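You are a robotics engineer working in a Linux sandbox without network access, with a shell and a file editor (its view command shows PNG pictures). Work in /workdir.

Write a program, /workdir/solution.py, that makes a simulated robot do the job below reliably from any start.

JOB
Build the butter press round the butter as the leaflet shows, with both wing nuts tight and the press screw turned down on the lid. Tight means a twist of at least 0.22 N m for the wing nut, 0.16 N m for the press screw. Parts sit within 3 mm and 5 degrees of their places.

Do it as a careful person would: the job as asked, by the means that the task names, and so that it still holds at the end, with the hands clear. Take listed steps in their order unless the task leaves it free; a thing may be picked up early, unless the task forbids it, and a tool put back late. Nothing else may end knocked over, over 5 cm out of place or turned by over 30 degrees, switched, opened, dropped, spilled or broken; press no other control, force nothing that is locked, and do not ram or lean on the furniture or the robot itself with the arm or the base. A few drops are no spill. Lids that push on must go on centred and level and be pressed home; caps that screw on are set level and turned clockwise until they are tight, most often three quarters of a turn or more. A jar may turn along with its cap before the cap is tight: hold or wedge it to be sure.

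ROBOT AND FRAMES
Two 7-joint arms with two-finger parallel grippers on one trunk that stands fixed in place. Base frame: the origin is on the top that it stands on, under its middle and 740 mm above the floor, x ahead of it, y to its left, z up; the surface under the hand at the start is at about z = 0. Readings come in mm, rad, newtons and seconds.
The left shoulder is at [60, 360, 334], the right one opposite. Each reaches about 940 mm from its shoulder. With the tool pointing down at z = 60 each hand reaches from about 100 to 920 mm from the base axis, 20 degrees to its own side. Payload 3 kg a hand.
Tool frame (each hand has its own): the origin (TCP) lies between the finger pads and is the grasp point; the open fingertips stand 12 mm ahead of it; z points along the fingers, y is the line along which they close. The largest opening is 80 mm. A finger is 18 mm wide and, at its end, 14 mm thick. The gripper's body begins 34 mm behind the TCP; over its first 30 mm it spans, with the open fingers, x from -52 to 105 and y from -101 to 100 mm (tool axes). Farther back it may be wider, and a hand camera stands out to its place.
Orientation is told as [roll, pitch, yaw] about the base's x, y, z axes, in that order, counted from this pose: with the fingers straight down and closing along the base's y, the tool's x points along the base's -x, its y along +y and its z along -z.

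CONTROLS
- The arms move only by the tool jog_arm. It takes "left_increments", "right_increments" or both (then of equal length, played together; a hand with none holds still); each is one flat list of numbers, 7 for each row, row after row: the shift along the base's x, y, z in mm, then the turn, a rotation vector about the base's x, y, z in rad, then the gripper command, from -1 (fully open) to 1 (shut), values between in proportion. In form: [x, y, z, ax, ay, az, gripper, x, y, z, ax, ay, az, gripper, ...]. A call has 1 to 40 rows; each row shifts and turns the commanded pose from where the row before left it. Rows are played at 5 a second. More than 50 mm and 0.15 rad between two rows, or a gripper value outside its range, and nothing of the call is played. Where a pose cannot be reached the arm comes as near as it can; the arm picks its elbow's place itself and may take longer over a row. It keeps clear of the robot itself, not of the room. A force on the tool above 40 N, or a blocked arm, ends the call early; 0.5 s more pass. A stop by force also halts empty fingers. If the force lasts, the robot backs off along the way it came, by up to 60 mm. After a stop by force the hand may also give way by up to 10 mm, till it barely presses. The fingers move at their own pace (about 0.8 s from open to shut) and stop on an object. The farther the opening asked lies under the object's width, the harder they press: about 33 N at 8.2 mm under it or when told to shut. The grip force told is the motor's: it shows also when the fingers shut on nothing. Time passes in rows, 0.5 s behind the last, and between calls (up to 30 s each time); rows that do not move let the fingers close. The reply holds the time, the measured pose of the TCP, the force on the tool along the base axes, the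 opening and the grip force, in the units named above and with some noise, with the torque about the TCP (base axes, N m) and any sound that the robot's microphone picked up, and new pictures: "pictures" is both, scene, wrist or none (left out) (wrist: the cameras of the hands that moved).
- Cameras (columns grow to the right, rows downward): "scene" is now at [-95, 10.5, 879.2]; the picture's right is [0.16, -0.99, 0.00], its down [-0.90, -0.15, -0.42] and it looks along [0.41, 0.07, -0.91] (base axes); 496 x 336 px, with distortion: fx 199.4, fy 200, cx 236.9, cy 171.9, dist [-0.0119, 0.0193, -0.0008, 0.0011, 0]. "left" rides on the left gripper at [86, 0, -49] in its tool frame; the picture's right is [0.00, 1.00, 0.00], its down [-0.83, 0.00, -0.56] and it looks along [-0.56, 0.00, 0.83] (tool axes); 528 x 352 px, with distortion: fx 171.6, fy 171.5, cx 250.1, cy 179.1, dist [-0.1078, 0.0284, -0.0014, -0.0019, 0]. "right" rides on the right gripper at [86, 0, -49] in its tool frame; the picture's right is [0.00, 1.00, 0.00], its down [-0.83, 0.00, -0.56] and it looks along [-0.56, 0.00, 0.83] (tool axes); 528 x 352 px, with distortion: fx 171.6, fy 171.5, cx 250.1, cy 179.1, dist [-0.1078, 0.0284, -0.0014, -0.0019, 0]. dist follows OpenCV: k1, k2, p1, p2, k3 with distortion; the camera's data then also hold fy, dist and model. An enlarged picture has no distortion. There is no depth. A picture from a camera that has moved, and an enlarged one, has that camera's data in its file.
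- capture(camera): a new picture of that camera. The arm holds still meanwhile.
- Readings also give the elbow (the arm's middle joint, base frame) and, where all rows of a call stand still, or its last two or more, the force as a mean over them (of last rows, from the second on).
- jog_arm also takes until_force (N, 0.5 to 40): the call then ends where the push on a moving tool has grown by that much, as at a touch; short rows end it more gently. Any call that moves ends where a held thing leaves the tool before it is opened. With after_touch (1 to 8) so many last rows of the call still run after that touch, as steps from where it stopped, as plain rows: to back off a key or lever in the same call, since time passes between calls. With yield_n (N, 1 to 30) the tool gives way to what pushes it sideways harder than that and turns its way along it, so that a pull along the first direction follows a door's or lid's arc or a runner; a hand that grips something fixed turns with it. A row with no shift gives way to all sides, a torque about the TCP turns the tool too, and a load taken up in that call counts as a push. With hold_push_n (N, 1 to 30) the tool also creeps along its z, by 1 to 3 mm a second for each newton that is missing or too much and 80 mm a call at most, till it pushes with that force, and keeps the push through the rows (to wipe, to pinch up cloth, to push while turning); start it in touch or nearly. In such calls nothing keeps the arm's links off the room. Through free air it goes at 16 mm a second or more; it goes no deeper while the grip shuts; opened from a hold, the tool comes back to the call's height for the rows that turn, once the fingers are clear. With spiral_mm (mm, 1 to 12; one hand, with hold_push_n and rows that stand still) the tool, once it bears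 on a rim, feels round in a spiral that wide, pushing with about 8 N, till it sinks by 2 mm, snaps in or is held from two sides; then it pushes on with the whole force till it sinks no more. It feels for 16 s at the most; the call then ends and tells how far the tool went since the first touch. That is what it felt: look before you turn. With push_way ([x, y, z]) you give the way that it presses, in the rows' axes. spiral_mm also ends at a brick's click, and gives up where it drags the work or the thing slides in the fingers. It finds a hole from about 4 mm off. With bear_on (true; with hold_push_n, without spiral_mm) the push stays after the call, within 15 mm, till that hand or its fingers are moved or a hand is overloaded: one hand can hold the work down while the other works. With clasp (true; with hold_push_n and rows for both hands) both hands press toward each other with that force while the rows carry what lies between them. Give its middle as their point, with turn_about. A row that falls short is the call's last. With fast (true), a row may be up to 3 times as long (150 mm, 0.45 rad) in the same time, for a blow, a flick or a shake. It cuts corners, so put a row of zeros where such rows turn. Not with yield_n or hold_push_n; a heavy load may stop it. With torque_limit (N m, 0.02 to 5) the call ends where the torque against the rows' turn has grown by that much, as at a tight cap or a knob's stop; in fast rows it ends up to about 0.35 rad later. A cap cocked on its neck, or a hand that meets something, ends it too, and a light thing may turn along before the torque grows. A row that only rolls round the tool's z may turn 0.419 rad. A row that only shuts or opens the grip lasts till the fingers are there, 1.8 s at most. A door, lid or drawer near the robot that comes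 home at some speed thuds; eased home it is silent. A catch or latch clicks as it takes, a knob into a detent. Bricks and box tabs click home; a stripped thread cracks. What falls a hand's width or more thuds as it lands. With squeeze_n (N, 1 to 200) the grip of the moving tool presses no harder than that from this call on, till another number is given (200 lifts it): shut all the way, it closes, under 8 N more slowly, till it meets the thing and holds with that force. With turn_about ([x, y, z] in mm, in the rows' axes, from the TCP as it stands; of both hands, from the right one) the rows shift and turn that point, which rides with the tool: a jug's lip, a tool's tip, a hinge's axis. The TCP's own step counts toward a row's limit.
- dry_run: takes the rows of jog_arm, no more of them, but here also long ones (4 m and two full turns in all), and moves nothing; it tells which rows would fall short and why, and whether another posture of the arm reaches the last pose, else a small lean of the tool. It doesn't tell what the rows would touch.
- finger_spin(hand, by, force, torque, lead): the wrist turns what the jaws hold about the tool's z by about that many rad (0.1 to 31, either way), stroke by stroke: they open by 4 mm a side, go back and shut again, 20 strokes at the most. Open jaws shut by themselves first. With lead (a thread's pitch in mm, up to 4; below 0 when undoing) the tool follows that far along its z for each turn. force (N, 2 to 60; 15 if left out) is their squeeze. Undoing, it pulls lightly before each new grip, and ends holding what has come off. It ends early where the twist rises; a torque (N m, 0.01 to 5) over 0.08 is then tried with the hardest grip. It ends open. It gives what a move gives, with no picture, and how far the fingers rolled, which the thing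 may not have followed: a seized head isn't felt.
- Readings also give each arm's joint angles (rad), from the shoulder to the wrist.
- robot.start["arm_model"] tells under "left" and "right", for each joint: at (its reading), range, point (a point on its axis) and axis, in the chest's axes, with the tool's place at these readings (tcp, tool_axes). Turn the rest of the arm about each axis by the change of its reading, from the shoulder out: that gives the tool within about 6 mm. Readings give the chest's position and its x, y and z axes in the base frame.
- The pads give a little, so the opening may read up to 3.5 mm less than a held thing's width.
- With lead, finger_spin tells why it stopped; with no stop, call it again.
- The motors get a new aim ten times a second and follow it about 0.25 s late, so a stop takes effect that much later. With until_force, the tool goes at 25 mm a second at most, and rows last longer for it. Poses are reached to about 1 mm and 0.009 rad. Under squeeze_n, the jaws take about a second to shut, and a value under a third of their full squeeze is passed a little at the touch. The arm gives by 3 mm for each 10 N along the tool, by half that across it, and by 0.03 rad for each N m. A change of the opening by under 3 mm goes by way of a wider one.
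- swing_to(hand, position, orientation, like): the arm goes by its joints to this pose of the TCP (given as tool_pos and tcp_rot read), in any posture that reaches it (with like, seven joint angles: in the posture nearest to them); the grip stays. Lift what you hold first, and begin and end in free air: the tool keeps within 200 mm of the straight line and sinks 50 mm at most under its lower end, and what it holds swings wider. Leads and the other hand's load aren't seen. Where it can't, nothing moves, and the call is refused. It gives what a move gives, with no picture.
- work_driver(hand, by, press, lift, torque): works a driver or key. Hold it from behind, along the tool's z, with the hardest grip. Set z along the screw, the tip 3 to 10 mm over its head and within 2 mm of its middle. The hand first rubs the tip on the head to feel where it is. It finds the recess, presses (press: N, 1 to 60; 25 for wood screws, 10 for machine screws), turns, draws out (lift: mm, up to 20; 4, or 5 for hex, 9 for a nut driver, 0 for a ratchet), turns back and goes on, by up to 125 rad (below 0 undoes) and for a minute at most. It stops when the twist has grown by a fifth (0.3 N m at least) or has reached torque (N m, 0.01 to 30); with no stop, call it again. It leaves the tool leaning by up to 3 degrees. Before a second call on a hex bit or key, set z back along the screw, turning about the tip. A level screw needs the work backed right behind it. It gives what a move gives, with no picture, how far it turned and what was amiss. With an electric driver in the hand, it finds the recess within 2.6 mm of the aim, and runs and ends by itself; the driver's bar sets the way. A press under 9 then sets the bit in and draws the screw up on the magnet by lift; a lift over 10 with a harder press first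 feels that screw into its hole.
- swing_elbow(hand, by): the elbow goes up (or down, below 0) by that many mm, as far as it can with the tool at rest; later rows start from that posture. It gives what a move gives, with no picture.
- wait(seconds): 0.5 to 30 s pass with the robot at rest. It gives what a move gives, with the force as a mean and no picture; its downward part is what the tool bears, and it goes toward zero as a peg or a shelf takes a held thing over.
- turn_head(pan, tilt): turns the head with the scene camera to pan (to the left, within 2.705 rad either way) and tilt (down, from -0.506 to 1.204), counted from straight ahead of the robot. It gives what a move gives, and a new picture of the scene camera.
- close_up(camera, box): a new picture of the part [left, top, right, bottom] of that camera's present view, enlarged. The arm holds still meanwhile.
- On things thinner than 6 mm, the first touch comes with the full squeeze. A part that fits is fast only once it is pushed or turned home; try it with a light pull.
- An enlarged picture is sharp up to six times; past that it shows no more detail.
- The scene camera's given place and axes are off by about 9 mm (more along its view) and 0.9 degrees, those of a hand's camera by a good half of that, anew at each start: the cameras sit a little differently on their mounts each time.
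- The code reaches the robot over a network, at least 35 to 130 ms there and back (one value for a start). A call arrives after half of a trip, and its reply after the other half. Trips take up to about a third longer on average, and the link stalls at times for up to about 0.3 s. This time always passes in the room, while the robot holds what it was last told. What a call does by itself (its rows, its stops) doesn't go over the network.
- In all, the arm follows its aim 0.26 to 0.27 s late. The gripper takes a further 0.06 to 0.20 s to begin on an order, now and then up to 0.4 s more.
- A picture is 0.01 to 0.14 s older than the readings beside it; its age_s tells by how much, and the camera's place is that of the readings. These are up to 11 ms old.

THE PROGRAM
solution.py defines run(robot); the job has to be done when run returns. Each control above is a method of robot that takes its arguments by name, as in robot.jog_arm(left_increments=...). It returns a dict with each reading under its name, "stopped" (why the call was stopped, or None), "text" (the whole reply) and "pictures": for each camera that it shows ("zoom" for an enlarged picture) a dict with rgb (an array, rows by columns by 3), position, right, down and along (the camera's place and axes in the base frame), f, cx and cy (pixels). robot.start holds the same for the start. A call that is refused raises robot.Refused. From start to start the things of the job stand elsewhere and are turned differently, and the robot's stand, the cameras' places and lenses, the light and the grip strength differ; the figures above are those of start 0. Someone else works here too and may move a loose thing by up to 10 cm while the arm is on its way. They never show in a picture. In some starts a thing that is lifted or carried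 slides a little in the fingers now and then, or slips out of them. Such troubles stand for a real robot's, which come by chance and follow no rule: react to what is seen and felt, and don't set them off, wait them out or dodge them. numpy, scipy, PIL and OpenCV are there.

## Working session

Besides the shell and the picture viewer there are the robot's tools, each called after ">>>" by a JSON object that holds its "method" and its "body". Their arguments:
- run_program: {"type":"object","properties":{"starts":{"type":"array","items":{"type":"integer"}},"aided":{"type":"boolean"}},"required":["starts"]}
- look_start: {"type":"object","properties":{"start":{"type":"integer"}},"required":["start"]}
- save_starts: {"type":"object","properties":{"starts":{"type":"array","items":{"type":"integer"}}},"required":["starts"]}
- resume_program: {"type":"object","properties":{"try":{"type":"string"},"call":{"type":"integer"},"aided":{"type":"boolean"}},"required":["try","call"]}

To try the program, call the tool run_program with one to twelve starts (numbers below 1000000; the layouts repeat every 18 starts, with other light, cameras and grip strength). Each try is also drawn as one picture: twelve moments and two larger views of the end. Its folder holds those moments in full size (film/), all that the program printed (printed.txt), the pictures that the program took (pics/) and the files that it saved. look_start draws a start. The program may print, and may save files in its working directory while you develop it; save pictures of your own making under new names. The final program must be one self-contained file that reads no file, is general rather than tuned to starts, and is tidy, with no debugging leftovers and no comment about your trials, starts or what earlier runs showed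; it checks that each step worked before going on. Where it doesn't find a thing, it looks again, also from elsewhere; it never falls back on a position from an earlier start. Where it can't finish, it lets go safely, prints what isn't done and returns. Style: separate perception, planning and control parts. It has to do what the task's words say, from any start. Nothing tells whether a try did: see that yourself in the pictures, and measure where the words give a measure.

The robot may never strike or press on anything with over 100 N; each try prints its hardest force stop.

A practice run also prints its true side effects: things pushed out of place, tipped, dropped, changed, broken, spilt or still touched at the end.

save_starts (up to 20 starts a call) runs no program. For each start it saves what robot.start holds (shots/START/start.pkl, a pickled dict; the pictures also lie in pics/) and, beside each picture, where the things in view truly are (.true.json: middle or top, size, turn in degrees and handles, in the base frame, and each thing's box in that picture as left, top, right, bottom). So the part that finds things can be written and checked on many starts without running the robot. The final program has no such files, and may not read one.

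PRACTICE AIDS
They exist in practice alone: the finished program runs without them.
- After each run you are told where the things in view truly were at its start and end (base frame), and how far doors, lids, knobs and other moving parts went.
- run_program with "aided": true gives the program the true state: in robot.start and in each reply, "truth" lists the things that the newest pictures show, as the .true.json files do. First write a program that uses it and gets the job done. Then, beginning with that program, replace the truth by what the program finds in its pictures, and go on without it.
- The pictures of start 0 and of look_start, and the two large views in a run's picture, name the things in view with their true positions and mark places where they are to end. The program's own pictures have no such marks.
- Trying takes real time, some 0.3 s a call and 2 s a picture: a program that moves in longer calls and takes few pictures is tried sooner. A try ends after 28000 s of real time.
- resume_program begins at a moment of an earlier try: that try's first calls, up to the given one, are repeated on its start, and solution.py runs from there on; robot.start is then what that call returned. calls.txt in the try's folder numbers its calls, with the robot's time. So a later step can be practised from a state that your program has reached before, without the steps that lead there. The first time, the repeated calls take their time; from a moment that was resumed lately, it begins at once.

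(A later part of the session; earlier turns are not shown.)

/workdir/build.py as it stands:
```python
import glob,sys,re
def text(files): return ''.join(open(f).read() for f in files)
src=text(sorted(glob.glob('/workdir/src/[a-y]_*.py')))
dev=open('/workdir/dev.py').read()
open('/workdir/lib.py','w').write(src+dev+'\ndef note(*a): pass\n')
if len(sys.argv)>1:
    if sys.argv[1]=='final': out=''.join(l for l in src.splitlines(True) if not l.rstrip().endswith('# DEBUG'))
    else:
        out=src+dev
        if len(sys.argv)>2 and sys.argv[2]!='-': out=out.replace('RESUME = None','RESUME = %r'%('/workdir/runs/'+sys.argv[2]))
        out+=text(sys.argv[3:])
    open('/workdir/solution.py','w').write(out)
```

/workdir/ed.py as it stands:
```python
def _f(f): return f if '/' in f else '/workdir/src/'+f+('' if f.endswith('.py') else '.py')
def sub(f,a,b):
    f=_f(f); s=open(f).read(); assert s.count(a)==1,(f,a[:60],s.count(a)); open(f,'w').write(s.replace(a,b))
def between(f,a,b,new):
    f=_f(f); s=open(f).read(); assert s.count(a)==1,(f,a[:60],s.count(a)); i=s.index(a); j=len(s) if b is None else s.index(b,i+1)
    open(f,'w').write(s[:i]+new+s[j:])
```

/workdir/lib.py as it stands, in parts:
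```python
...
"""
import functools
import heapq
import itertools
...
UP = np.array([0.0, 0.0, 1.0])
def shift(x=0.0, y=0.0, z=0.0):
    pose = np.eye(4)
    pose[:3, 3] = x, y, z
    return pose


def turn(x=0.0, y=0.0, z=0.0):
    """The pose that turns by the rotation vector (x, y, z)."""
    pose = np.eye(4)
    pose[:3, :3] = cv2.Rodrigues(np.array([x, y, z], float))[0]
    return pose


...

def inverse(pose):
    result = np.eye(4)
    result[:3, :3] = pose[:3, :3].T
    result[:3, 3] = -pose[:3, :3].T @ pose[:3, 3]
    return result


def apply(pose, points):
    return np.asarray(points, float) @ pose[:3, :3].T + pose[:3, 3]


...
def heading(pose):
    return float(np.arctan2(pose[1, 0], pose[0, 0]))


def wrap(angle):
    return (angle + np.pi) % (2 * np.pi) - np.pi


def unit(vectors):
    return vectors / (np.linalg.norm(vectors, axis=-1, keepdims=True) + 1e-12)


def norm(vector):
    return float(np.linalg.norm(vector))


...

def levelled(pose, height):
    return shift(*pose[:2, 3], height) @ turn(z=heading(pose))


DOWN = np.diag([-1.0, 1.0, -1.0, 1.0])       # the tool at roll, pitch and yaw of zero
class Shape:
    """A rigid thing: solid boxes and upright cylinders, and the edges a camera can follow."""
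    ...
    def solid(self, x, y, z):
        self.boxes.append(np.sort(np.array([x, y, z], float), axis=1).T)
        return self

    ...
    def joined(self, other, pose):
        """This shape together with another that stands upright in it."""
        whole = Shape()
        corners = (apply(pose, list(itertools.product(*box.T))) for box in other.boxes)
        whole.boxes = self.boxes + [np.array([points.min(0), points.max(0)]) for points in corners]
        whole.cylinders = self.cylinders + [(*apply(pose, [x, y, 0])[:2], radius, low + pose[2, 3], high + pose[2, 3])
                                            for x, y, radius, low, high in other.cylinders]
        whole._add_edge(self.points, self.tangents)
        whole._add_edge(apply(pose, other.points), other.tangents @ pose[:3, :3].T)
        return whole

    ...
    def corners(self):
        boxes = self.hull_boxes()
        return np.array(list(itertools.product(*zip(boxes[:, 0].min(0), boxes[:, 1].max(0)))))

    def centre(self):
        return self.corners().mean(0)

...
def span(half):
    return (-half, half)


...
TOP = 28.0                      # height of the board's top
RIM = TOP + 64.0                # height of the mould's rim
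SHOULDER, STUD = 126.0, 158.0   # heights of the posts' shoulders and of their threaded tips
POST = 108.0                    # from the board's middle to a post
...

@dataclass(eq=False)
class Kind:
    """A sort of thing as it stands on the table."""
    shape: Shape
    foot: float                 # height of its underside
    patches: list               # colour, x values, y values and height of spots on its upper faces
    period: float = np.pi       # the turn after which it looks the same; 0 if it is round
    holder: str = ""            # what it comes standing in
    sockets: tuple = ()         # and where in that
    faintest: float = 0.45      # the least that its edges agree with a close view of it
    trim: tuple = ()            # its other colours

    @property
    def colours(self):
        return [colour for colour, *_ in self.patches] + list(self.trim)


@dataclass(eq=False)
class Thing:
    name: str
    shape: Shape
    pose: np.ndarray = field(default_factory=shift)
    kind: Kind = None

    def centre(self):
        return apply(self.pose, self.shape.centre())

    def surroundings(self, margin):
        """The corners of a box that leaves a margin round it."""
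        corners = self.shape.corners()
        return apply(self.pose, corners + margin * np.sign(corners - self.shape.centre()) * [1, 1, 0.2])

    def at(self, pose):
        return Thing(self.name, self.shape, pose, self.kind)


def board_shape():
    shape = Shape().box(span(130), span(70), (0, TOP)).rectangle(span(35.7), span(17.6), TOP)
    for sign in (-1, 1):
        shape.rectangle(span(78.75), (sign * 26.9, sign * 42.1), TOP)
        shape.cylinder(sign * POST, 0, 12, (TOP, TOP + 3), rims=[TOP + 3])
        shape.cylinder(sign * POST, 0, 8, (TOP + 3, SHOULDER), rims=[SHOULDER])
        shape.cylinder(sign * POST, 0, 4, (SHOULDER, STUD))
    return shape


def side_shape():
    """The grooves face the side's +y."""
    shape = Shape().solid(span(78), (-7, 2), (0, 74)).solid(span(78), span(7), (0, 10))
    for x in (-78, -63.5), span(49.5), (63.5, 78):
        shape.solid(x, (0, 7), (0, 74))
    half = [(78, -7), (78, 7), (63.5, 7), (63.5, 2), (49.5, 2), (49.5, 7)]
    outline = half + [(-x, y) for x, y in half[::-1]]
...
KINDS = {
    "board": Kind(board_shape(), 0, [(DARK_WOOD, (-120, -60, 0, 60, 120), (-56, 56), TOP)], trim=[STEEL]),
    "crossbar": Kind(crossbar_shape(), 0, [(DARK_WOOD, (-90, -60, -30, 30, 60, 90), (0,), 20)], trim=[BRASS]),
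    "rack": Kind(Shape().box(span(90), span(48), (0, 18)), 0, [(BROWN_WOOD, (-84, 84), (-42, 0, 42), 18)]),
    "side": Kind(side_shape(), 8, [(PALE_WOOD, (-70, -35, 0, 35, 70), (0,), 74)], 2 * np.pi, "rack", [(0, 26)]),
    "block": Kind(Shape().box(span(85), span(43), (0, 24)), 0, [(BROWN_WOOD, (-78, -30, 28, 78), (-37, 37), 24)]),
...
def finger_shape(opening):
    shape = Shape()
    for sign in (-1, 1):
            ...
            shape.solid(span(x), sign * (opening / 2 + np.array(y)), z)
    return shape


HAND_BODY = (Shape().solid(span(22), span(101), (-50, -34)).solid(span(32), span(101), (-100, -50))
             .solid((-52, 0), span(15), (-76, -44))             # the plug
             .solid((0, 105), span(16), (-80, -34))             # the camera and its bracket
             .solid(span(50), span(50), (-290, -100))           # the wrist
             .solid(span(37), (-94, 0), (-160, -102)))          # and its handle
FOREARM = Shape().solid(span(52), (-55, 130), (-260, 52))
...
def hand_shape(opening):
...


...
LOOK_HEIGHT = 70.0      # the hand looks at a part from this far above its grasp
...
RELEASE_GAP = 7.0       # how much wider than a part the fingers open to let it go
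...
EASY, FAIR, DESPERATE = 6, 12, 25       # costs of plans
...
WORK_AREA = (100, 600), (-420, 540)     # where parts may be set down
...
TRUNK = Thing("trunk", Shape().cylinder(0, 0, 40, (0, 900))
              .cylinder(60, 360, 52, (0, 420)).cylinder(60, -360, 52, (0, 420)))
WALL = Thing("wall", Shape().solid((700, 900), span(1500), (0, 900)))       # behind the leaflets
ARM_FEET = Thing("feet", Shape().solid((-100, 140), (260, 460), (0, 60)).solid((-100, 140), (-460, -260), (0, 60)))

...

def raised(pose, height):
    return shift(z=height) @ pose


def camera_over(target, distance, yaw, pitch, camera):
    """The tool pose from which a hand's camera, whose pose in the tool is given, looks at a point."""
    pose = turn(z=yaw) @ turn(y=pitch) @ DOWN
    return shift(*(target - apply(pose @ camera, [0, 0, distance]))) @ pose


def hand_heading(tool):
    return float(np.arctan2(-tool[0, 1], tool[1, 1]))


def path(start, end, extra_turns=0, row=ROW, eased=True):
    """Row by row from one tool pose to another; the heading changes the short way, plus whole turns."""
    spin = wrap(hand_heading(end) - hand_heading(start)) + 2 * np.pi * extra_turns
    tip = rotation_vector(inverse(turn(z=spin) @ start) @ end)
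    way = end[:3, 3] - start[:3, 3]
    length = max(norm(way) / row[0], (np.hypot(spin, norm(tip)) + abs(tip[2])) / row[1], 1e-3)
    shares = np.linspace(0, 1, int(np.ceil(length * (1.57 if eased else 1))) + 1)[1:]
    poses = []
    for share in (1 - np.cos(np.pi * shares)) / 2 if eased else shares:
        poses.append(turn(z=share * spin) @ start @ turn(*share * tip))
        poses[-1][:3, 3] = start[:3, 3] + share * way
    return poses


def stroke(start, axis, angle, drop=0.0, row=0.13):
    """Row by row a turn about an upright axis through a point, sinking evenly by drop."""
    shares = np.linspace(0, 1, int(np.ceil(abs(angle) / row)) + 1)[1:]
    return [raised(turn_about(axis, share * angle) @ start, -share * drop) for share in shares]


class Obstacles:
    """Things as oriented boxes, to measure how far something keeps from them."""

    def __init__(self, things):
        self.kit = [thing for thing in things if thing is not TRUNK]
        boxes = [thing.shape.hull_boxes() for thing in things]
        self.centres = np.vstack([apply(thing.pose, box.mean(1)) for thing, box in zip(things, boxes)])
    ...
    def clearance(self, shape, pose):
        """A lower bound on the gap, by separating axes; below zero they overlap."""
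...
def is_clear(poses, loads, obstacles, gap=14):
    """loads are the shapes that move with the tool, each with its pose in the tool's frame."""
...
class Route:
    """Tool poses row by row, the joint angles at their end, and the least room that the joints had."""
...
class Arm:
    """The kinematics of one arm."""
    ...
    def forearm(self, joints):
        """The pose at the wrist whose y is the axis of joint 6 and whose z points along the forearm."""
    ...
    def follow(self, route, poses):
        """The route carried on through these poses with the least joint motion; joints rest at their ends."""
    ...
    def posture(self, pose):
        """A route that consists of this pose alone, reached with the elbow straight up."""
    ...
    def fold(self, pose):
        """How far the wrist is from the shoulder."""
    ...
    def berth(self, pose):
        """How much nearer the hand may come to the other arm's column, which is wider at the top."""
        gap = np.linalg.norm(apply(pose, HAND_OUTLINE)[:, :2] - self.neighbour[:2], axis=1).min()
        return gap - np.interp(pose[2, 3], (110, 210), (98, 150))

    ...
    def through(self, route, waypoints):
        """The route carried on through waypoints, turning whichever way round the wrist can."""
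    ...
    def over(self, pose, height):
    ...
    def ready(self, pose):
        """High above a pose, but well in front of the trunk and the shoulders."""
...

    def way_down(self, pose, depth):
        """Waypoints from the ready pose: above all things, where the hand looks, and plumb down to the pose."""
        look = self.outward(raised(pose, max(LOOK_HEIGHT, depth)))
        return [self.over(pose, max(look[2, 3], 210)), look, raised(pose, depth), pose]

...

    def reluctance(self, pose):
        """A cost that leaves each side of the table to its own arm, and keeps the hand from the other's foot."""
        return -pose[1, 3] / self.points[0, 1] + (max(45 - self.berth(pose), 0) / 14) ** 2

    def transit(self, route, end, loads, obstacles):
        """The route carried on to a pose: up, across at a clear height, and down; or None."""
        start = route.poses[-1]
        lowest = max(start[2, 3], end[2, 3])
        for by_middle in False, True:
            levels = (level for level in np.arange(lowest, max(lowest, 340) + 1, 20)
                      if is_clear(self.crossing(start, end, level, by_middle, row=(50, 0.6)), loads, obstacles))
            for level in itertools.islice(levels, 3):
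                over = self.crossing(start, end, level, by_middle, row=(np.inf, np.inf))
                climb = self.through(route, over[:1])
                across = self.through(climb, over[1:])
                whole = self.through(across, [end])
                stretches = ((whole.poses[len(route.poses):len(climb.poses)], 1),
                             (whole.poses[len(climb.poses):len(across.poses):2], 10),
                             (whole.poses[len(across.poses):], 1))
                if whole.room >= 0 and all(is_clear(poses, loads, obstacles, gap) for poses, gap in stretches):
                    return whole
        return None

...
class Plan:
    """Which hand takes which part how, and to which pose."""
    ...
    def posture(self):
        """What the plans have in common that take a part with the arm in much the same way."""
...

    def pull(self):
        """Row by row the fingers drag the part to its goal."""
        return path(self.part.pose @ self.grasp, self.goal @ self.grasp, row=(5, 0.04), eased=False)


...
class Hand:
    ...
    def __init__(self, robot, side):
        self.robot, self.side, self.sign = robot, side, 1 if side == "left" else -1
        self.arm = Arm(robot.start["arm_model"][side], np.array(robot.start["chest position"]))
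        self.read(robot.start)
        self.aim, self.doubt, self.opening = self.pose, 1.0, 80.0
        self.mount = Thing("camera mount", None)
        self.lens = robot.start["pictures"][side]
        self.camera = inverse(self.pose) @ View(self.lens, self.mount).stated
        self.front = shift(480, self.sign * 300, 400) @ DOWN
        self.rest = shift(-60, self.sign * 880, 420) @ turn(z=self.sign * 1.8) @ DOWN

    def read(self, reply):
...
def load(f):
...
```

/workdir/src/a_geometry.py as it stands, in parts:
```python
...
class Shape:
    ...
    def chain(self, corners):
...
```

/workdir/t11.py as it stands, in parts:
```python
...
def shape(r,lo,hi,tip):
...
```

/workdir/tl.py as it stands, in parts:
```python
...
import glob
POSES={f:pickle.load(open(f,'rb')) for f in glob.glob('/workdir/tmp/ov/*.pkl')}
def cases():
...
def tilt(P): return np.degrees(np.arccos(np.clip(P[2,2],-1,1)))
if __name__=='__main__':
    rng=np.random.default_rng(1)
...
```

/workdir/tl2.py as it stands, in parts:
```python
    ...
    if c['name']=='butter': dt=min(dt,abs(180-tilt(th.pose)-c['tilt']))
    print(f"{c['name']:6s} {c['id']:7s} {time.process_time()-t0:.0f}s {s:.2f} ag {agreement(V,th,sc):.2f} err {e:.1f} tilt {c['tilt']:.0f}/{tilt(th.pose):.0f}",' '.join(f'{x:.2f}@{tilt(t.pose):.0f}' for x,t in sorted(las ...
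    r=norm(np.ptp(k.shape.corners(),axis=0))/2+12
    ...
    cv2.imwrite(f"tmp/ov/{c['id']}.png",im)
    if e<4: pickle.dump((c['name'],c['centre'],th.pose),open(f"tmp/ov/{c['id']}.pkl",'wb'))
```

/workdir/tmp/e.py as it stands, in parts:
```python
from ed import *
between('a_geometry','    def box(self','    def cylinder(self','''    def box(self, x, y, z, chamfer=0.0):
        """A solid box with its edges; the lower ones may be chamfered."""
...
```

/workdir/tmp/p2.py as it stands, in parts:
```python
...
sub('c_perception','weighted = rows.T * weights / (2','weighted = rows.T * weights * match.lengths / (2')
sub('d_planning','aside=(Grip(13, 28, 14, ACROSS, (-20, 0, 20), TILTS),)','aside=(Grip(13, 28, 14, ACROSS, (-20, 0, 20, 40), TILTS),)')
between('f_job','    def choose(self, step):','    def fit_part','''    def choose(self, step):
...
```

```bash
cd /workdir; cp -r src tmp/src_031b; python - <<'E'
from ed import *
# ---- geometry
sub('a_geometry','''def levelled(pose, height):''','''def is_upright(pose):
    return pose[2, 2] > 0.999


def levelled(pose, height):''')
sub('a_geometry','''def inverse(pose):''','''def righting(direction):
    """The smallest turn that makes a direction point up."""
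    return turn(*Rotation.align_vectors([UP], [direction])[0].as_rotvec())


def inverse(pose):''')
sub('b_kit','''    def at(self, pose):
''','''    def bottom(self):
        """The height of its lowest point."""
        return apply(self.pose, self.shape.points)[:, 2].min()

    def at(self, pose):
''')
# ---- planning
between('d_planning','@dataclass(eq=False)\nclass Grip:','def raised(pose, height):','''def raised(pose, height):
    return shift(z=height) @ pose


@dataclass(eq=False)
class Grip:
    """A way to hold a part, or to set the fingertips on top of it in order to drag it along."""
    width: float            # its thickness between the pads
    depth: float            # how far it must rise from where it stands, and the fingers over it
    grasps: list            # tool poses in its frame, each with a cost
    gap: float = 16         # how much wider than the part the fingers open to take it
    drags: bool = False
    slants: bool = False    # whether the fingers come and go along their own length instead of plumb

    @property
    def opening(self):
        return min(self.width + self.gap, 80)

    @functools.cached_property
    def best_grasps(self):
        cheapest = min(cost for cost, _ in self.grasps)
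        return [grasp for cost, grasp in self.grasps if cost < cheapest + 0.01][:4]

    def backed(self, pose):
        """Where the fingers are clear of a part that they take or leave in this pose."""
        return pose @ shift(z=-self.depth) if self.slants else raised(pose, self.depth)


def from_above(floor, headings, offsets=(0,), tilts=(0,)):
    """Grasps on an upright part, with the fingertips down to floor; upright and central ones cost least.

    At a heading of zero the fingers close along the part's y.
    """
    return [(abs(offset - 8 * tilt) / 12 + 3 * abs(tilt),
             turn(z=yaw) @ shift(offset, 0, floor + 12 * np.cos(tilt) + 9.5 * abs(np.sin(tilt))) @ turn(y=tilt) @ DOWN)
            for yaw, offset, tilt in itertools.product(headings, offsets, tilts)]


@dataclass(eq=False)
class Step:
    """One step of the leaflet: where its parts go on the board, and how they are handled."""
    name: str
    seats: list
    entry: float            # how far over its seat the part comes clear
    grip: Grip
    aside: tuple = None     # the grips for moving it to a handier spot first
    rests: tuple = ()       # such spots on the press, each with a cost, if the table will not do
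    squeeze: float = 200
    push: float = 12
    edge_on: bool = False   # whether the camera sees too little of the held part to measure a slide
    lead_in: float = None   # how far over its seat it meets what guides it, if that is less than entry
    thread: float = 0       # how far over its seat a threaded part comes to rest when it is set on
    pitch: float = 0
    torque: float = 0       # what it is tightened to

    def __post_init__(self):
        self.lead_in = self.lead_in or self.entry
        self.aside = (self.grip,) if self.aside is None else self.aside


ALONG, ACROSS, AROUND = (0, np.pi), span(np.pi / 2), tuple(np.arange(12) * np.pi / 6)
TILTS = 0, 0.15, 0.3, 0.45, 0.6, 0.75, 0.85
BAR_GRIP = Grip(34, 18, from_above(8.5, ALONG, range(-75, 76, 15), (0, 0.25, 0.5)), gap=9)
STEPS = {step.name: step for step in [
    Step("plate", [shift(z=TOP - 6)], 6, Grip(53, 15, from_above(8.5, ALONG, (-20, -10, 0, 10, 20), TILTS[:5])), push=8,
         aside=(Grip(14, 10, from_above(18, AROUND, (0, -14), (0, -0.15, -0.3)), gap=0, drags=True),
                Grip(53, 18, from_above(4, ALONG, (-20, 0, 20), TILTS[:4])))),
    Step("butter", [shift(z=TOP + 12)], 2, Grip(48, 30, from_above(14, ALONG, (-20, -10, 0, 10), TILTS[:5])),
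         aside=(Grip(48, 30, from_above(14, ALONG, (-10, 0, 10, 20, 30), TILTS)),), squeeze=14, push=3,
         rests=[(abs(wrap(2 * yaw)) / 2 + abs(x) / 25, shift(x, 0, TOP + 12) @ turn(z=yaw))
                for x in (-25, 0, 25) for yaw in np.add.outer(ALONG, (-0.8, -0.55, 0, 0.55, 0.8)).flat]),
    Step("side", [shift(0, -34.5, TOP - 10), shift(0, 34.5, TOP - 10) @ turn(z=np.pi)], 64,
         Grip(14, 18, from_above(64.5, ALONG, (0,), TILTS[:4])), lead_in=10),
    Step("end", [shift(x, 0, TOP) for x in span(56.5)], 64,
         Grip(13, 22, from_above(54.5, ACROSS, (0, 5, 10, 15, 20), TILTS[2:5])), edge_on=True),
    Step("clamp", [shift(x, 0, RIM - 29) for x in span(70.5)], 29,
         Grip(13, 12, from_above(29.8, ACROSS, (15, 20, 25, 30, 35), TILTS[:5])), edge_on=True,
         aside=(Grip(13, 14, from_above(28, ACROSS, (-20, 0, 20, 40), TILTS[:6])),)),
    Step("lid", [shift(z=RIM - 12)], 14, Grip(24, 22, from_above(16, AROUND, (0,), TILTS[:4])), push=6,
         aside=(Grip(24, 22, from_above(16, AROUND, (0,), TILTS[:6])),)),
    Step("crossbar", [shift(z=SHOULDER)], 32, BAR_GRIP,
         aside=(Grip(24, 10, from_above(20, ACROSS, (0,), (0, -0.1)), gap=10, drags=True), BAR_GRIP)),
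    Step("nut", [shift(x, 0, SHOULDER + 20) for x in span(POST)], 12, Grip(17, 25, from_above(1.5, ALONG)),
         aside=(Grip(17, 25, from_above(1.5, ALONG, (0,), TILTS)), Grip(41, 22, from_above(4, ACROSS, (0,), TILTS))),
         rests=[(0, shift(x, 0, SHOULDER + 20) @ turn(z=yaw)) for x in span(52) for yaw in AROUND],
         push=4, thread=7.5, pitch=1.25, torque=0.32),
    Step("screw", [shift(z=RIM + 22)], 36, Grip(40.5, 22, from_above(53, AROUND[::3])), aside=(),
         push=4, thread=17, pitch=4, torque=0.26),
]}

# Where a part that lies anyhow can be pinched: boxes in its frame, and the axes along which the fingers close on them.
HOLDS = {
    "plate": [(span(49), span(26.5), (6, 18), "yz"), (span(35), span(17), (0, 18), "z")],
    "butter": [(span(42), span(24), (4, 36), "y"), (span(42), span(20), (0, 40), "z")],
    "side": [(span(78), span(7), (0, 74), "yz")],
    "end": [(span(6.5), span(32), (0, 64), "xyz")],
    "clamp": [(span(6.5), span(49), (28.5, 36), "xz")],
    "lid": [(span(49), span(26.5), (0, 14), "yz")],
    "crossbar": [(span(125), span(17), (0, 20), "yz")],
    "nut": [(span(20.5), span(2), (10, 20), "x"), (span(4), span(8.5), (0, 13), "y")],
    "screw": [(span(20.25), span(5), (54, 68), "x"), (span(5), span(20.25), (54, 68), "y")],
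}


''')
s=open('src/d_planning.py').read(); a='def raised(pose, height):\n    return shift(z=height) @ pose\n\n\n'; i=s.rindex(a); open('src/d_planning.py','w').write(s[:i]+s[i+len(a):])
sub('d_planning','ARM_FEET = ','TABLE = Thing("table", Shape().solid(span(2000), span(2000), (-100, 0)))\nARM_FEET = ')
sub('d_planning',"np.interp(pose[2, 3], (110, 210), (98, 150))","np.interp(pose[2, 3], (40, 110, 210), (104, 128, 150))")
between('d_planning','    def way_down(self','    def reluctance','''    def way_down(self, pose, backed):
        """Waypoints from the ready pose: above all things, where the hand looks, and straight from backed to the pose."""
        look = self.over(backed, max(pose[2, 3] + LOOK_HEIGHT, backed[2, 3]))
        return [self.over(backed, max(look[2, 3], 210)), look, backed, pose]

    def leeway(self, pose, backed):
        """A quick test: by how much the pose is neither too near a shoulder nor too far from its own."""
        return min(735 - self.fold(pose), self.fold(backed) - 195, 1.5 * self.berth(backed))

    def descent(self, pose, backed):
        key = (np.round([pose, backed], 3) + 0).tobytes()
        if key not in self.descents:
            self.descents[key] = (self.through(self.posture(self.ready(pose)), self.way_down(pose, backed))
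                                  if self.leeway(pose, backed) > 0 else Route([pose], self.zero, -1))
        return self.descents[key]

''')
sub('d_planning','''        lowest = max(start[2, 3], end[2, 3])
''','''        lowest, pocket = max(start[2, 3], end[2, 3]), min(obstacles.clearance(loads[1][0], start @ loads[1][1]) - 0.5, 1)
''')
between('d_planning','                stretches = (','                    return whole','''                stretches = ((whole.poses[len(route.poses):len(climb.poses)], loads[:1], 1),
                             (whole.poses[len(route.poses):len(climb.poses)], loads[1:], pocket),
                             (whole.poses[len(climb.poses):len(across.poses):2], loads, 10),
                             (whole.poses[len(across.poses):], loads, 1))
                if whole.room >= 0 and all(is_clear(poses, moved, obstacles, gap) for poses, moved, gap in stretches):
''')
sub('d_planning','''"""The route carried on to a pose: up, across at a clear height, and down; or None."""''','''"""The route carried on to a pose: up, across at a clear height, and down; or None.

        loads are the hand and a part in it, which may graze its surroundings on the way up if it does so at first.
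        """''')
between('d_planning','    def pull(self):',None,'''    @property
    def loads(self):
        return [(hand_shape(self.grip.width), shift()), (self.part.shape, inverse(self.grasp))]

    def pull(self):
        """Row by row the fingers drag the part to its goal."""
        return path(self.part.pose @ self.grasp, self.goal @ self.grasp, row=(5, 0.04), eased=False)


def crowding(tool, opening, obstacles):
    """What it costs that the hand comes near other things in this pose."""
    body = obstacles.clearance(HAND_BODY, tool)
    fingers = obstacles.clearance(finger_shape(opening), tool) if body > 2.5 else 0
    return np.inf if fingers < 0.3 else (max(13 - body, 0) / 4) ** 2 + max(2.5 - fingers, 0) ** 2 / 2


def plan_route(plan, obstacles):
    """The whole way of a plan from the ready pose to the part's goal, or None."""
    arm, grip, pick, place = plan.hand.arm, plan.grip, plan.part.pose @ plan.grasp, plan.goal @ plan.grasp
    route = arm.descent(pick, grip.backed(pick))
    if route.room < 0 or not is_clear(route.poses[::-2], [(hand_shape(grip.opening), shift())], obstacles, gap=-0.5):
        return None
    if grip.drags:
        gap = min(obstacles.clearance(plan.part.shape, plan.part.pose), 2) - 0.1
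        whole = is_clear(plan.pull()[::-2], plan.loads, obstacles, gap) and arm.follow(route, plan.pull())
    else:
        arrival = arm.descent(place, raised(place, plan.hover))
        if arrival.room >= 0 and grip.slants:
            arrival = arm.through(arrival, [grip.backed(place)])
        elif arrival.room >= 0 and plan.step and plan.step.thread:
            arrival = arm.follow(arrival, stroke(place, plan.goal[:3, 3], -np.pi - 0.3, row=0.4))
        if arrival.room < 0 or not is_clear([grip.backed(place)], plan.loads[:1], obstacles, gap=2):
            return None
        lifted = arm.through(route, [raised(pick, grip.depth)])
        across = arm.transit(lifted, raised(place, plan.hover), plan.loads, obstacles)
        plan.crossing = across and across.poses[len(lifted.poses) - 1:]
        whole = across and arm.through(across, [place])
    if not whole or whole.room < 0:
        return None
    forearms = [arm.forearm(route.joints), arm.forearm(whole.joints)]
    return whole if is_clear(forearms, [(FOREARM, shift())], Obstacles(obstacles.kit), gap=4) else None


def pinching_grips(part):
    """Grips on a part that lies anyhow, from above and aslant; those near its middle cost least."""
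    itself = Obstacles([part])
    for *extent, axes in HOLDS[part.name]:
        for axis in map("xyz".index, axes):
            width, closing, grasps = np.ptp(extent[axis]), part.pose[:3, axis], []
            steps = [np.linspace(low + 6, high - 6, int((high - low) / 22) + 2) if k != axis and high - low > 20
                     else [(low + high) / 2] for k, (low, high) in enumerate(extent)]
            if abs(closing[2]) > 0.8:
                continue
            for y, spot in itertools.product((closing, -closing), apply(part.pose, list(itertools.product(*steps)))):
                plumb, z = shift(*spot), unit(y[2] * y - UP)
                plumb[:3, :3] = np.transpose([np.cross(y, z), y, z])
                for tilt, back in itertools.product((-0.8, -0.4, 0, 0.4, 0.8), (0, 5, 9)):
                    tool = shift(*-back * z) @ plumb @ turn(y=tilt)
                    if itself.clearance(hand_shape(width + 8), tool) > 3.5:
                        cost = norm(spot - part.centre()) / 30 + back / 6 + abs(tilt)
                        grasps.append((cost, inverse(part.pose) @ tool))
            yield Grip(width, 35, grasps, gap=14, slants=True)


def turns_needed(name, up):
    """How often a part must be taken and turned, if this direction of it points up, before it stands."""
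    across = any(abs(up["xy".index(axis)]) < 0.3 for *_, axes in HOLDS[name] for axis in axes if axis != "z")
    return 0 if up[2] > 0.99 else 1 if up[2] > -0.5 and across else 2


class Planner:
    """Finds ways to get on with one step of the leaflet; the best come first."""

    TESTS = 250     # a search gives up after so many routes that did not work

    def __init__(self, step, seats, hands, scene):
        self.step, self.hands, self.scene, press = step, hands, scene, scene[0]
        period = np.pi / 4 if step.thread else KINDS[step.name].period
        self.seats = [(0, press.pose @ seat @ turn(z=yaw)) for seat in seats for yaw in np.arange(0, 6.2, period)]
        self.rests = [(cost, press.pose @ rest) for cost, rest in step.rests]

    def within(self, scene):
        planner = copy.copy(self)
        planner.scene = scene
        return planner

    def others(self, part):
        return [thing for thing in self.scene if thing is not part]

    def seat_of(self, part):
        """The seat that the part fills, or None. A threaded part need only be set on its thread."""
        for _, seat in self.seats:
            gaps = apply(part.pose, part.shape.corners()) - apply(seat, part.shape.corners())
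            if self.step.thread and part.pose[2, 2] > 0.98 and norm((part.pose - seat)[:2, 3]) < 2.5:
                if (part.pose - seat)[2, 3] < self.step.thread + 3:
                    return shift(*seat[:3, 3]) @ turn(z=heading(part.pose))
            elif np.linalg.norm(gaps, axis=1).max() < 3:
                return seat
        return None

    def moves(self, grip, part, goals, dearest, step=None):
        """Ways to bring a part to one of the goals, which come with costs.

        The costly tests are put off till a plan is the cheapest one left.
        """
        def rate_goal(plan):
            return crowding(plan.goal @ plan.grasp, grip.width + RELEASE_GAP, obstacles)

        def rate_route(plan):
            plan.route = plan_route(plan, obstacles)
            failures.append(not plan.route)
            if not plan.route:
                return np.inf
            return 4 * max(1 - plan.route.room / Arm.ROOM, 0) + max(len(plan.route.poses) - 70, 0) / 40

        queue, failures, obstacles = [], [], Obstacles(self.others(part) + [TABLE] * grip.slants)
        for hand, (cost, grasp) in itertools.product(self.hands, grip.grasps):
            pick = part.pose @ grasp
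            if hand.arm.leeway(pick, grip.backed(pick)) > 0:
                cost += hand.arm.reluctance(pick) + crowding(pick, grip.opening, obstacles)
                for extra, goal in goals if cost < dearest else []:
                    total = cost + extra + abs(wrap(hand_heading(goal @ grasp) - hand_heading(pick))) / 6
                    plan = Plan(total, hand, part, grip, grasp, goal, step)
                    queue.append((total, len(queue), plan, [rate_route, rate_goal]))
        heapq.heapify(queue)
        while queue and queue[0][0] < dearest and sum(failures) < self.TESTS:
            _, number, plan, tests = heapq.heappop(queue)
            if tests:
                plan.cost += tests.pop()(plan)
                heapq.heappush(queue, (plan.cost, number, plan, tests))
            else:
                yield plan

    def fittings(self, parts, dearest):
        """Ways to bring one of the standing parts to a seat."""
        seated = [(part, self.seat_of(part)) for part in parts if is_upright(part.pose)]
        return cheapest_first(self.moves(self.step.grip, part, self.seats if seat is None else [(0, seat)], dearest, self.step)
                              for part, seat in seated)

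    def awkwardness(self, pose, obstacles):
        """A quick estimate of what it costs to take a part that stands in this pose with an upright hand."""
        grip, costs = self.step.grip, []
        for grasp in grip.best_grasps:
            tool = pose @ grasp
            cost = min(hand.arm.reluctance(tool) + (max(70 - hand.arm.leeway(tool, grip.backed(tool)), 0) / 20) ** 2
                       for hand in self.hands)
            costs.append(cost + crowding(tool, grip.opening + 2, obstacles) if cost < FAIR else np.inf)
        return min(costs)

    def handy_spots(self, part, dragged=False, dearest=FAIR):
        """Poses on the table, each with a cost, where a part stands free and is easy to take."""
        obstacles, spots = Obstacles(self.others(part)), []
        if dragged:
            grid = itertools.product(*(np.arange(-99, 100, 9) + at for at in part.pose[:2, 3]), (0, -0.15, 0.15, -0.4, 0.4))
        else:
            grid = itertools.product(*(np.arange(*ends, 24) for ends in WORK_AREA), (0, -0.2, 0.2, -0.8, 0.8, -1.6, 1.6))
        for x, y, yaw in grid:
            pose = shift(x, y) @ turn(z=heading(part.pose) + yaw)
            distance = norm((pose - part.pose)[:2, 3])
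            if distance < 420 and in_work_area(part.at(pose)):
                gap = obstacles.clearance(part.shape, pose)
                if gap > 3:
                    spots.append((self.awkwardness(pose, obstacles) + max(20 - gap, 0) / 8 + distance / 80, pose))
        return thinned([spot for spot in spots if spot[0] < dearest], 25, 60)

    def leading_on(self, plans, later=()):
        """Those of the plans after which the part can be taken on toward its seat, also with the later things about."""
        served = {}
        for plan in plans:
            if id(plan.goal) not in served:
                moved = plan.part.at(plan.goal)
                future = self.within(self.others(plan.part) + [moved, *later])
                turns = turns_needed(moved.name, moved.pose[2, :3])
                served[id(plan.goal)] = next(future.turnings(moved, turns - 1) if turns else future.fittings([moved], FAIR), None)
            if served[id(plan.goal)]:
                yield plan
            elif plan.grip.slants and list(served.values()).count(None) > 12:
                return

    def detours(self, part, later=()):
        """Ways to move a standing part aside, to where it is easier to take."""
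        future, plans = self.within(self.scene + list(later)), []
        dearest = min(self.awkwardness(part.pose, Obstacles(future.others(part))) + 2, FAIR)
        for dragged, grips in itertools.groupby(self.step.aside, key=lambda grip: grip.drags):
            if not dragged or part.pose[2, 3] < 1:
                spots = self.rests or future.handy_spots(part, dragged, dearest)
                plans += [self.moves(grip, part, spots, DESPERATE) for grip in grips]
        return self.leading_on(cheapest_first(plans), later)

    def open_spots(self, part):
        """Points of the table, each with a cost, that are easy to reach and have much room round them."""
        obstacles, pole, spots = Obstacles(self.others(part)), Shape().solid(span(1), span(1), (0, 100)), []
        for x, y in itertools.product(*(np.arange(*ends, 20) for ends in WORK_AREA)):
            room = obstacles.clearance(pole, shift(x, y))
            remoteness = norm(part.centre()[:2] - [x, y]) / 200 + (norm([x - 340, y / 3]) / 120) ** 2
            spots += [(max(90 - room, 0) / 20 + remoteness, shift(x, y))] * (room > 20)
        return thinned(spots, 70, 8)

    def stances(self, part, most_turns):
        """For each way in which a part can rest: its direction that points up, and goals in which it rests so."""
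        obstacles, spots, slope = Obstacles(self.others(part)), self.open_spots(part), 0.31 * (part.name == "screw")
        for up in [UP, -UP] + [unit(np.array([x, y, slope])) for x, y in ((1, 0), (-1, 0), (0, 1), (0, -1))]:
            turns, pose = turns_needed(part.name, up), righting(up) @ shift(*-part.shape.centre())
            if turns == 0 and part.name == "screw":
                yield up, self.seats, self.step
            elif turns <= most_turns:
                pose = raised(pose, -part.at(pose).bottom())
                goals = [(cost + 4 * turns, spot @ turn(z=yaw) @ pose) for cost, spot in spots for yaw in AROUND]
                yield up, [goal for goal in goals if obstacles.clearance(part.shape, goal[1]) > 8], None
                if turns == 0:
                    yield up, self.rests, None

    def turnings(self, part, most_turns=2):
        """Ways to pinch a part however it lies, and to set it down so that it needs at most so many more turns."""
        plans, grips, table = [], list(pinching_grips(part)), Obstacles([TABLE])
        for (up, goals, step), grip in itertools.product(self.stances(part, most_turns), grips):
            grasps = [(cost, grasp) for cost, grasp in grip.grasps if goals and abs(up @ grasp[:3, 1]) < 0.1
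                      and up @ grasp[:3, 2] < 0.3 and crowding(goals[0][1] @ grasp, grip.opening, table) < FAIR]
            plans.append(self.moves(replace(grip, grasps=grasps), part, goals, DESPERATE, step))
        return cheapest_first(plans)


def cheapest_first(searches):
    return heapq.merge(*searches, key=lambda plan: plan.cost)


def in_work_area(thing):
    corners, (low, high) = apply(thing.pose, thing.shape.corners())[:, :2], np.array(WORK_AREA).T
    return (corners > low).all() and (corners < high).all()


def thinned(spots, apart, count):
    """The cheapest of some poses with costs, leaving out those that are much like a cheaper one."""
    chosen = []
    for cost, pose in sorted(spots, key=lambda pair: pair[0]):
        if len(chosen) < count and all(norm((pose - other) @ [40, 0, 0, 1]) > apart for _, other in chosen):
            chosen.append((cost, pose))
    return chosen
''')
sub('a_geometry',"import functools\n","import copy\nimport functools\n")
E
python build.py
cat > tp.py <<'E'
# offline: plan recoveries for the drop cases
from tl import *
import lib
np.set_printoptions(precision=0,suppress=True,linewidth=200)
class H:
    def __init__(s,side,st): s.side=side; s.arm=Arm(st['arm_model'][side],np.array(st['chest position']))
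st=pickle.load(open('/workdir/shots/0/start.pkl','rb'))
def built(press,name):
    sh=KINDS['board'].shape
    for n,s in STEPS.items():
        if n==name: break
        for seat in s.seats: sh=sh.joined(KINDS[n].shape,seat)
    return Thing('board',sh,press.pose,KINDS['board'])
def show(p):
    a=p.part.pose@p.grasp; b=p.goal@p.grasp; ax='xyz'[int(np.argmax(np.abs(p.grasp[:3,1])))]
    return f"[{p.hand.side[0]} c{p.cost:.0f} {'drag' if p.grip.drags else ax} t{np.arctan2(a[2,0],-a[2,2]):.1f}>{np.arctan2(b[2,0],-b[2,2]):.1f} up{np.round(p.goal[2,:3]).astype(int).tolist()} @{np.round(b[:3,3]).astype(int).tolist()}]".replace(', ',',')
def problem(c):
    f=f"tmp/ov/{c['id']}.pkl"
    if f not in [k[len('/workdir/'):] for k in POSES]: return None
    pose=POSES['/workdir/'+f][2]; k=KINDS[c['name']]; part=Thing(c['name'],k.shape,pose.copy(),k)
    order=list(STEPS); early=order[:order.index(c['name'])]
    press=built(c['scene'][0],c['name'] if Obstacles([built(c['scene'][0],c['name'])]).clearance(k.shape,pose)>-3 else 'plate')
    scene=[press]+[TRUNK,WALL]+[t for t in c['scene'][1:] if t.name not in ('trunk','wall') and not t.name.endswith('!') and t.name not in early and Obstacles([t]).clearance(k.shape,pose)>-12]+[part]
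    if part.name=='screw' and abs(pose[2,2])<.9:
        y=unit(np.cross(pose[:3,2],UP)); part.pose[:3,:3]=np.transpose([np.cross(y,pose[:3,2]),y,pose[:3,2]])
    return part,scene
if __name__=='__main__':
  for i,c in enumerate([c for c in cases() if c['tilt']>6 and not(c['name']=='butter' and c['tilt']>170)]):
    if i%2!=int(sys.argv[1]) or sys.argv[2:] and c['name'] not in sys.argv[2:] and c['id'] not in sys.argv[2:]: continue
    pr=problem(c)
    if not pr: continue
    part,scene=pr; hands=[H(h,st) for h in('left','right')]; step=STEPS[c['name']]; out=f"{c['name']} {c['id']} t{c['tilt']:.0f} up{np.round(100*part.pose[2,:3]).astype(int).tolist()} {c['centre']}"
    for n in range(4):
        t0=time.process_time(); P=Planner(step,step.seats,hands,scene)
        p=next(P.uprightings(part) if hasattr(P,'uprightings') else P.leading_on(P.turnings(part)),None)
        out+=' '+(show(p) if p else 'NONE')+f'{time.process_time()-t0:.0f}s'
        if not p or p.grip.drags: break
        part.pose=p.goal
        if is_upright(p.goal): break
    print(out,flush=True)
E
cat > tp <<'E'
#!/bin/bash
cd /workdir; python build.py; (timeout 560 ./py tp.py 0 "$@" > tmp/o1.txt 2>&1 & timeout 560 ./py tp.py 1 "$@" > tmp/o2.txt 2>&1; wait); sort tmp/o1.txt tmp/o2.txt | sed 's/\. / /g; s/\.\]/]/; s/  */ /g' | cut -c1-250
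E
chmod +x tp; ./tp
```

```text
butter 8:313 t35 up[-3, 54, 84] [408 -26 46] NONE4s
clamp 13:176 t90 up[-100, 1, 0] [ 230 -170 7] [l c12 z t0.0>1.6 up[0,1,0] @[231,-174,75]]18s [r c7 x t0.4>0.4 up[0,1,0] @[320,-174,92]]34s [r c5 x t-0.0>-0.0 up[0,1,0] @[320,-174,75]]38s [r c5 x t-0.0>-0.0 up[0,1,0] @[320,-174,75]]37s
clamp 13:199 t180 up[1, 0, -100] [134 45 18] NONE2s
clamp 1:188 t90 up[100, 1, -2] [71 10 7] NONE2s
clamp 1:220 t125 up[82, 1, -57] [ 280 -191 16] NONE2s
clamp 8:180 t90 up[100, 0, 3] [252 -81 7] [r c13 z t-0.0>0.0 up[1,0,0] @[160,-97,15]]40s [l c9 z t-0.0>1.6 up[0,-1,0] @[191,-154,75]]55s [l c7 x t0.0>0.0 up[0,-1,0] @[200,-154,75]]37s [l c7 x t0.0>0.0 up[0,-1,0] @[200,-154,75]]37s
end 13:153 t90 up[-100, 0, -1] [402 -90 7] [r c7 y t0.0>0.0 up[-1,0,0] @[340,-129,15]]5s [r c7 y t-0.0>-0.0 up[-1,0,0] @[340,-129,15]]5s [r c7 y t-0.0>-0.0 up[-1,0,0] @[340,-129,15]]5s [r c7 y t-0.0>-0.0 up[-1,0,0] @[340,-129,15]]5s
end 3:172 t180 up[0, 0, -100] [ 349 -207 32] [r c9 x t-0.0>-0.0 up[0,0,-1] @[328,-144,41]]22s [r c8 y t0.0>0.0 up[0,0,-1] @[320,-140,41]]11s [r c8 y t0.0>0.0 up[0,0,-1] @[320,-140,41]]11s [r c8 y t0.0>0.0 up[0,0,-1] @[320,-140,41]]12s
end 5:128 t77 up[97, 0, 23] [ 470 -193 34] [r c9 y t0.4>0.2 up[1,0,0] @[309,280,15]]14s [r c7 z t0.0>0.0 up[1,0,0] @[320,271,15]]18s [r c7 z t0.0>0.0 up[1,0,0] @[320,271,15]]14s [r c7 z t0.0>0.0 up[1,0,0] @[320,271,15]]14s
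end 8:133 t47 up[73, 0, 68] [ 414 -144 25] [r c4 y t0.4>1.2 up[0,0,1] @[340,-340,58]]5s
plate 1:57 t35 up[-54, 23, 81] [307 186 34] [r c4 y t0.4>-0.2 up[0,0,1] @[280,292,16]]3s
screw 1:328 t72 up[95, 0, 32] [ 469 -322 15] [r c0 y t-0.0>-1.2 up[0,0,1] @[292,46,175]]3s
screw 3:277 t72 up[95, 0, 33] [271 -92 15] NONE2s
screw 5:299 t180 up[1, 0, -100] [ 353 -173 36] NONE1s
side 13:104 t107 up[0, -96, -28] [532 395 18] NONE2s
side 1:109 t17 up[6, 29, 95] [461 386 50] [l c2 y t0.4>0.5 up[0,0,1] @[291,296,68]]11s
side 3:83 t90 up[0, 100, 0] [158 -24 7] [l c8 z t-0.0>1.6 up[1,0,0] @[311,-140,114]]30s [r c6 y t-0.0>-0.0 up[1,0,0] @[320,-140,132]]40s [r c6 y t-0.0>-0.0 up[1,0,0] @[320,-140,132]]41s [r c6 y t-0.0>-0.0 up[1,0,0] @[320,-140,132]]40s
side 5:78 t97 up[21, 97, -12] [397 204 28] [r c10 z t0.0>1.4 up[1,0,0] @[162,-24,79]]28s [l c6 y t-0.8>0.8 up[0,0,1] @[196,-82,52]]13s
```

```bash
cd /workdir; python - <<'E'
from ed import *
between('d_planning','    def leading_on(self','    def detours(self','''    def leading_on(self, plans, later=()):
        """Those of the plans after which the part can be taken on toward its seat, also with the later things about."""
        served = {}
        for plan in plans:
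            if id(plan.goal) not in served:
                moved = plan.part.at(plan.goal)
                future = self.within(self.others(plan.part) + [moved, *later])
                onward = [future.turnings(moved, turns) for turns in range(turns_needed(moved.name, moved.pose[2, :3]))]
                served[id(plan.goal)] = next(itertools.chain(*onward or [future.fittings([moved], FAIR)]), None)
            if served[id(plan.goal)]:
                yield plan
            elif plan.grip.slants and list(served.values()).count(None) > 12:
                return

''')
between('d_planning','    def stances(self','def cheapest_first','''    def stances(self, part, turns):
        """The ways to rest a part so that it needs so many more turns: what of it points up, goals, and the step if any."""
        if turns == 0 and part.name == "screw":
            yield UP, self.seats, self.step
            return
        obstacles, spots, slope = Obstacles(self.others(part)), self.open_spots(part), 0.31 * (part.name == "screw")
        for up in [UP, -UP] + [unit(np.array([x, y, slope])) for x, y in ((1, 0), (-1, 0), (0, 1), (0, -1))]:
            if turns_needed(part.name, up) == turns:
                pose = righting(up) @ shift(*-part.shape.centre())
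                pose = raised(pose, -part.at(pose).bottom())
                goals = [(cost, spot @ turn(z=yaw) @ pose) for cost, spot in spots for yaw in AROUND]
                yield up, [goal for goal in goals if obstacles.clearance(part.shape, goal[1]) > 8], None
        if turns == 0:
            yield UP, self.rests, None

    def turnings(self, part, turns):
        """Ways to pinch a part however it lies, and to set it down so that it needs so many more turns."""
        plans, grips, table = [], list(pinching_grips(part)), Obstacles([TABLE])
        for (up, goals, step), grip in itertools.product(self.stances(part, turns), grips):
            grasps = [(cost, grasp) for cost, grasp in grip.grasps if goals and abs(up @ grasp[:3, 1]) < 0.1
                      and up @ grasp[:3, 2] < 0.3 and crowding(goals[0][1] @ grasp, grip.opening, table) < FAIR]
            plans.append(self.moves(replace(grip, grasps=grasps), part, goals, DESPERATE, step))
        yield from cheapest_first(plans)

    def rescues(self, part):
        """Ways to get on with a part that has fallen over, or that stands where its usual grips fail."""
        for turns in range(3):
            yield from self.leading_on(self.turnings(part, turns))


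''')
E
sed -i "s/P.uprightings(part) if hasattr(P,'uprightings') else P.leading_on(P.turnings(part))/P.rescues(part)/" tp.py; python build.py; ./py -m cProfile -s cumtime tp.py 1 side 2>&1 | cut -c1-200 | head -50
```

```text
side 1:109 t17 up[6, 29, 95] [461. 386.  50.] [l c2 y t0.4>0.5 up[0,0,1] @[291,296,68]]8s
side 13:104 t107 up[0, -96, -28] [532. 395.  18.] NONE7s
side 3:115 t15 up[0, -26, 97] [473. 365.  45.] [l c3 y t-0.0>-0.0 up[0,0,1] @[320,-140,52]]7s
side 5:102 t87 up[3, 100, 6] [372. 343.  28.] [l c3 z t-0.0>1.6 up[-1,0,0] @[328,284,96]]31s [r c5 y t-0.8>0.8 up[0,0,1] @[382,244,52]]6s
side 8:82 t101 up[22, 96, -18] [211. 109.  30.] [l c5 z t0.4>-0.9 up[1,0,0] @[164,48,80]]129s [l c4 y t-0.0>-0.0 up[1,0,0] @[160,40,132]]31s [l c4 y t-0.0>-0.0 up[1,0,0] @[160,40,132]]28s [l c4 y t-0.
side 9:83 t113 up[0, -93, -38] [496. 451.  21.] NONE6s
         52145291 function calls (52121648 primitive calls) in 308.981 seconds

   Ordered by: cumulative time

   ncalls  tottime  percall  cumtime  percall filename:lineno(function)
    858/1    0.119    0.000  309.229  309.229 {built-in method builtins.exec}
        1    0.142    0.142  309.229  309.229 tp.py:1(<module>)
   120/97    0.001    0.000  302.329    3.117 {built-in method builtins.next}
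       18    0.000    0.000  302.319   16.795 lib.py:1504(rescues)
       27    0.007    0.000  302.318   11.197 lib.py:1447(leading_on)
       99    0.173    0.002  300.563    3.036 lib.py:1495(turnings)
      114    0.012    0.000  214.677    1.883 heapq.py:316(merge)
      187    2.952    0.016  214.665    1.148 lib.py:1382(moves)
     1579    0.017    0.000  177.566    0.112 lib.py:1390(rate_route)
     1579    0.111    0.000  177.546    0.112 lib.py:1298(plan_route)
   153399   51.232    0.000  147.234    0.001 lib.py:1060(clearance)
      220    0.048    0.000  122.739    0.558 lib.py:1226(transit)
     2366    0.155    0.000  101.654    0.043 lib.py:1179(through)
     4033    9.584    0.002   78.041    0.019 lib.py:1122(follow)
63261/62058    0.188    0.000   59.719    0.001 {built-in method builtins.all}
     4577    0.058    0.000   59.507    0.013 lib.py:1071(is_clear)
    51949    0.874    0.000   59.358    0.001 lib.py:1073(<genexpr>)
   211684   23.889    0.000   52.960    0.000 numeric.py:1556(cross)
       92    0.076    0.001   43.534    0.473 lib.py:1480(stances)
       78    2.169    0.028   39.049    0.501 lib.py:1325(pinching_grips)
       30    1.111    0.037   38.958    1.299 lib.py:1471(open_spots)
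      767    0.044    0.000   33.136    0.043 lib.py:1234(<genexpr>)
    23157    0.304    0.000   32.800    0.001 lib.py:1291(crowding)
    55681    1.296    0.000   30.047    0.001 lib.py:1110(forward)
     2532    0.063    0.000   29.790    0.012 lib.py:1215(descent)
  1635959   28.634    0.000   28.634    0.000 {method 'reduce' of 'numpy.ufunc' objects}
    54735    1.384    0.000   26.681    0.000 lib.py:64(difference)
    63405    7.952    0.000   25.805    0.000 lib.py:60(rotation_vector)
   635059    7.473    0.000   25.507    0.000 numeric.py:1482(moveaxis)
     3560    0.598    0.000   25.449    0.007 lib.py:1170(leg)
    14351    0.376    0.000   19.672    0.001 lib.py:1387(rate_goal)
    59750    1.595    0.000   18.803    0.000 lib.py:1160(outward)
     1535    0.007    0.000   18.789    0.012 lib.py:1245(<genexpr>)
   499126    7.854    0.000   17.274    0.000 _linalg.py:2623(norm)
    55925    9.471    0.000   16.285    0.000 lib.py:1101(chain)
   186418    5.107    0.000   15.429    0.000 lib.py:84(unit)
     8670    3.456    0.000   14.781    0.002 lib.py:1030(path)
  1270118    9.989    0.000   14.617    0.000 numeric.py:1420(normalize_axis_tuple)
    66932    5.899    0.000   11.369    0.000 numeric.py:2373(isclose)
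```

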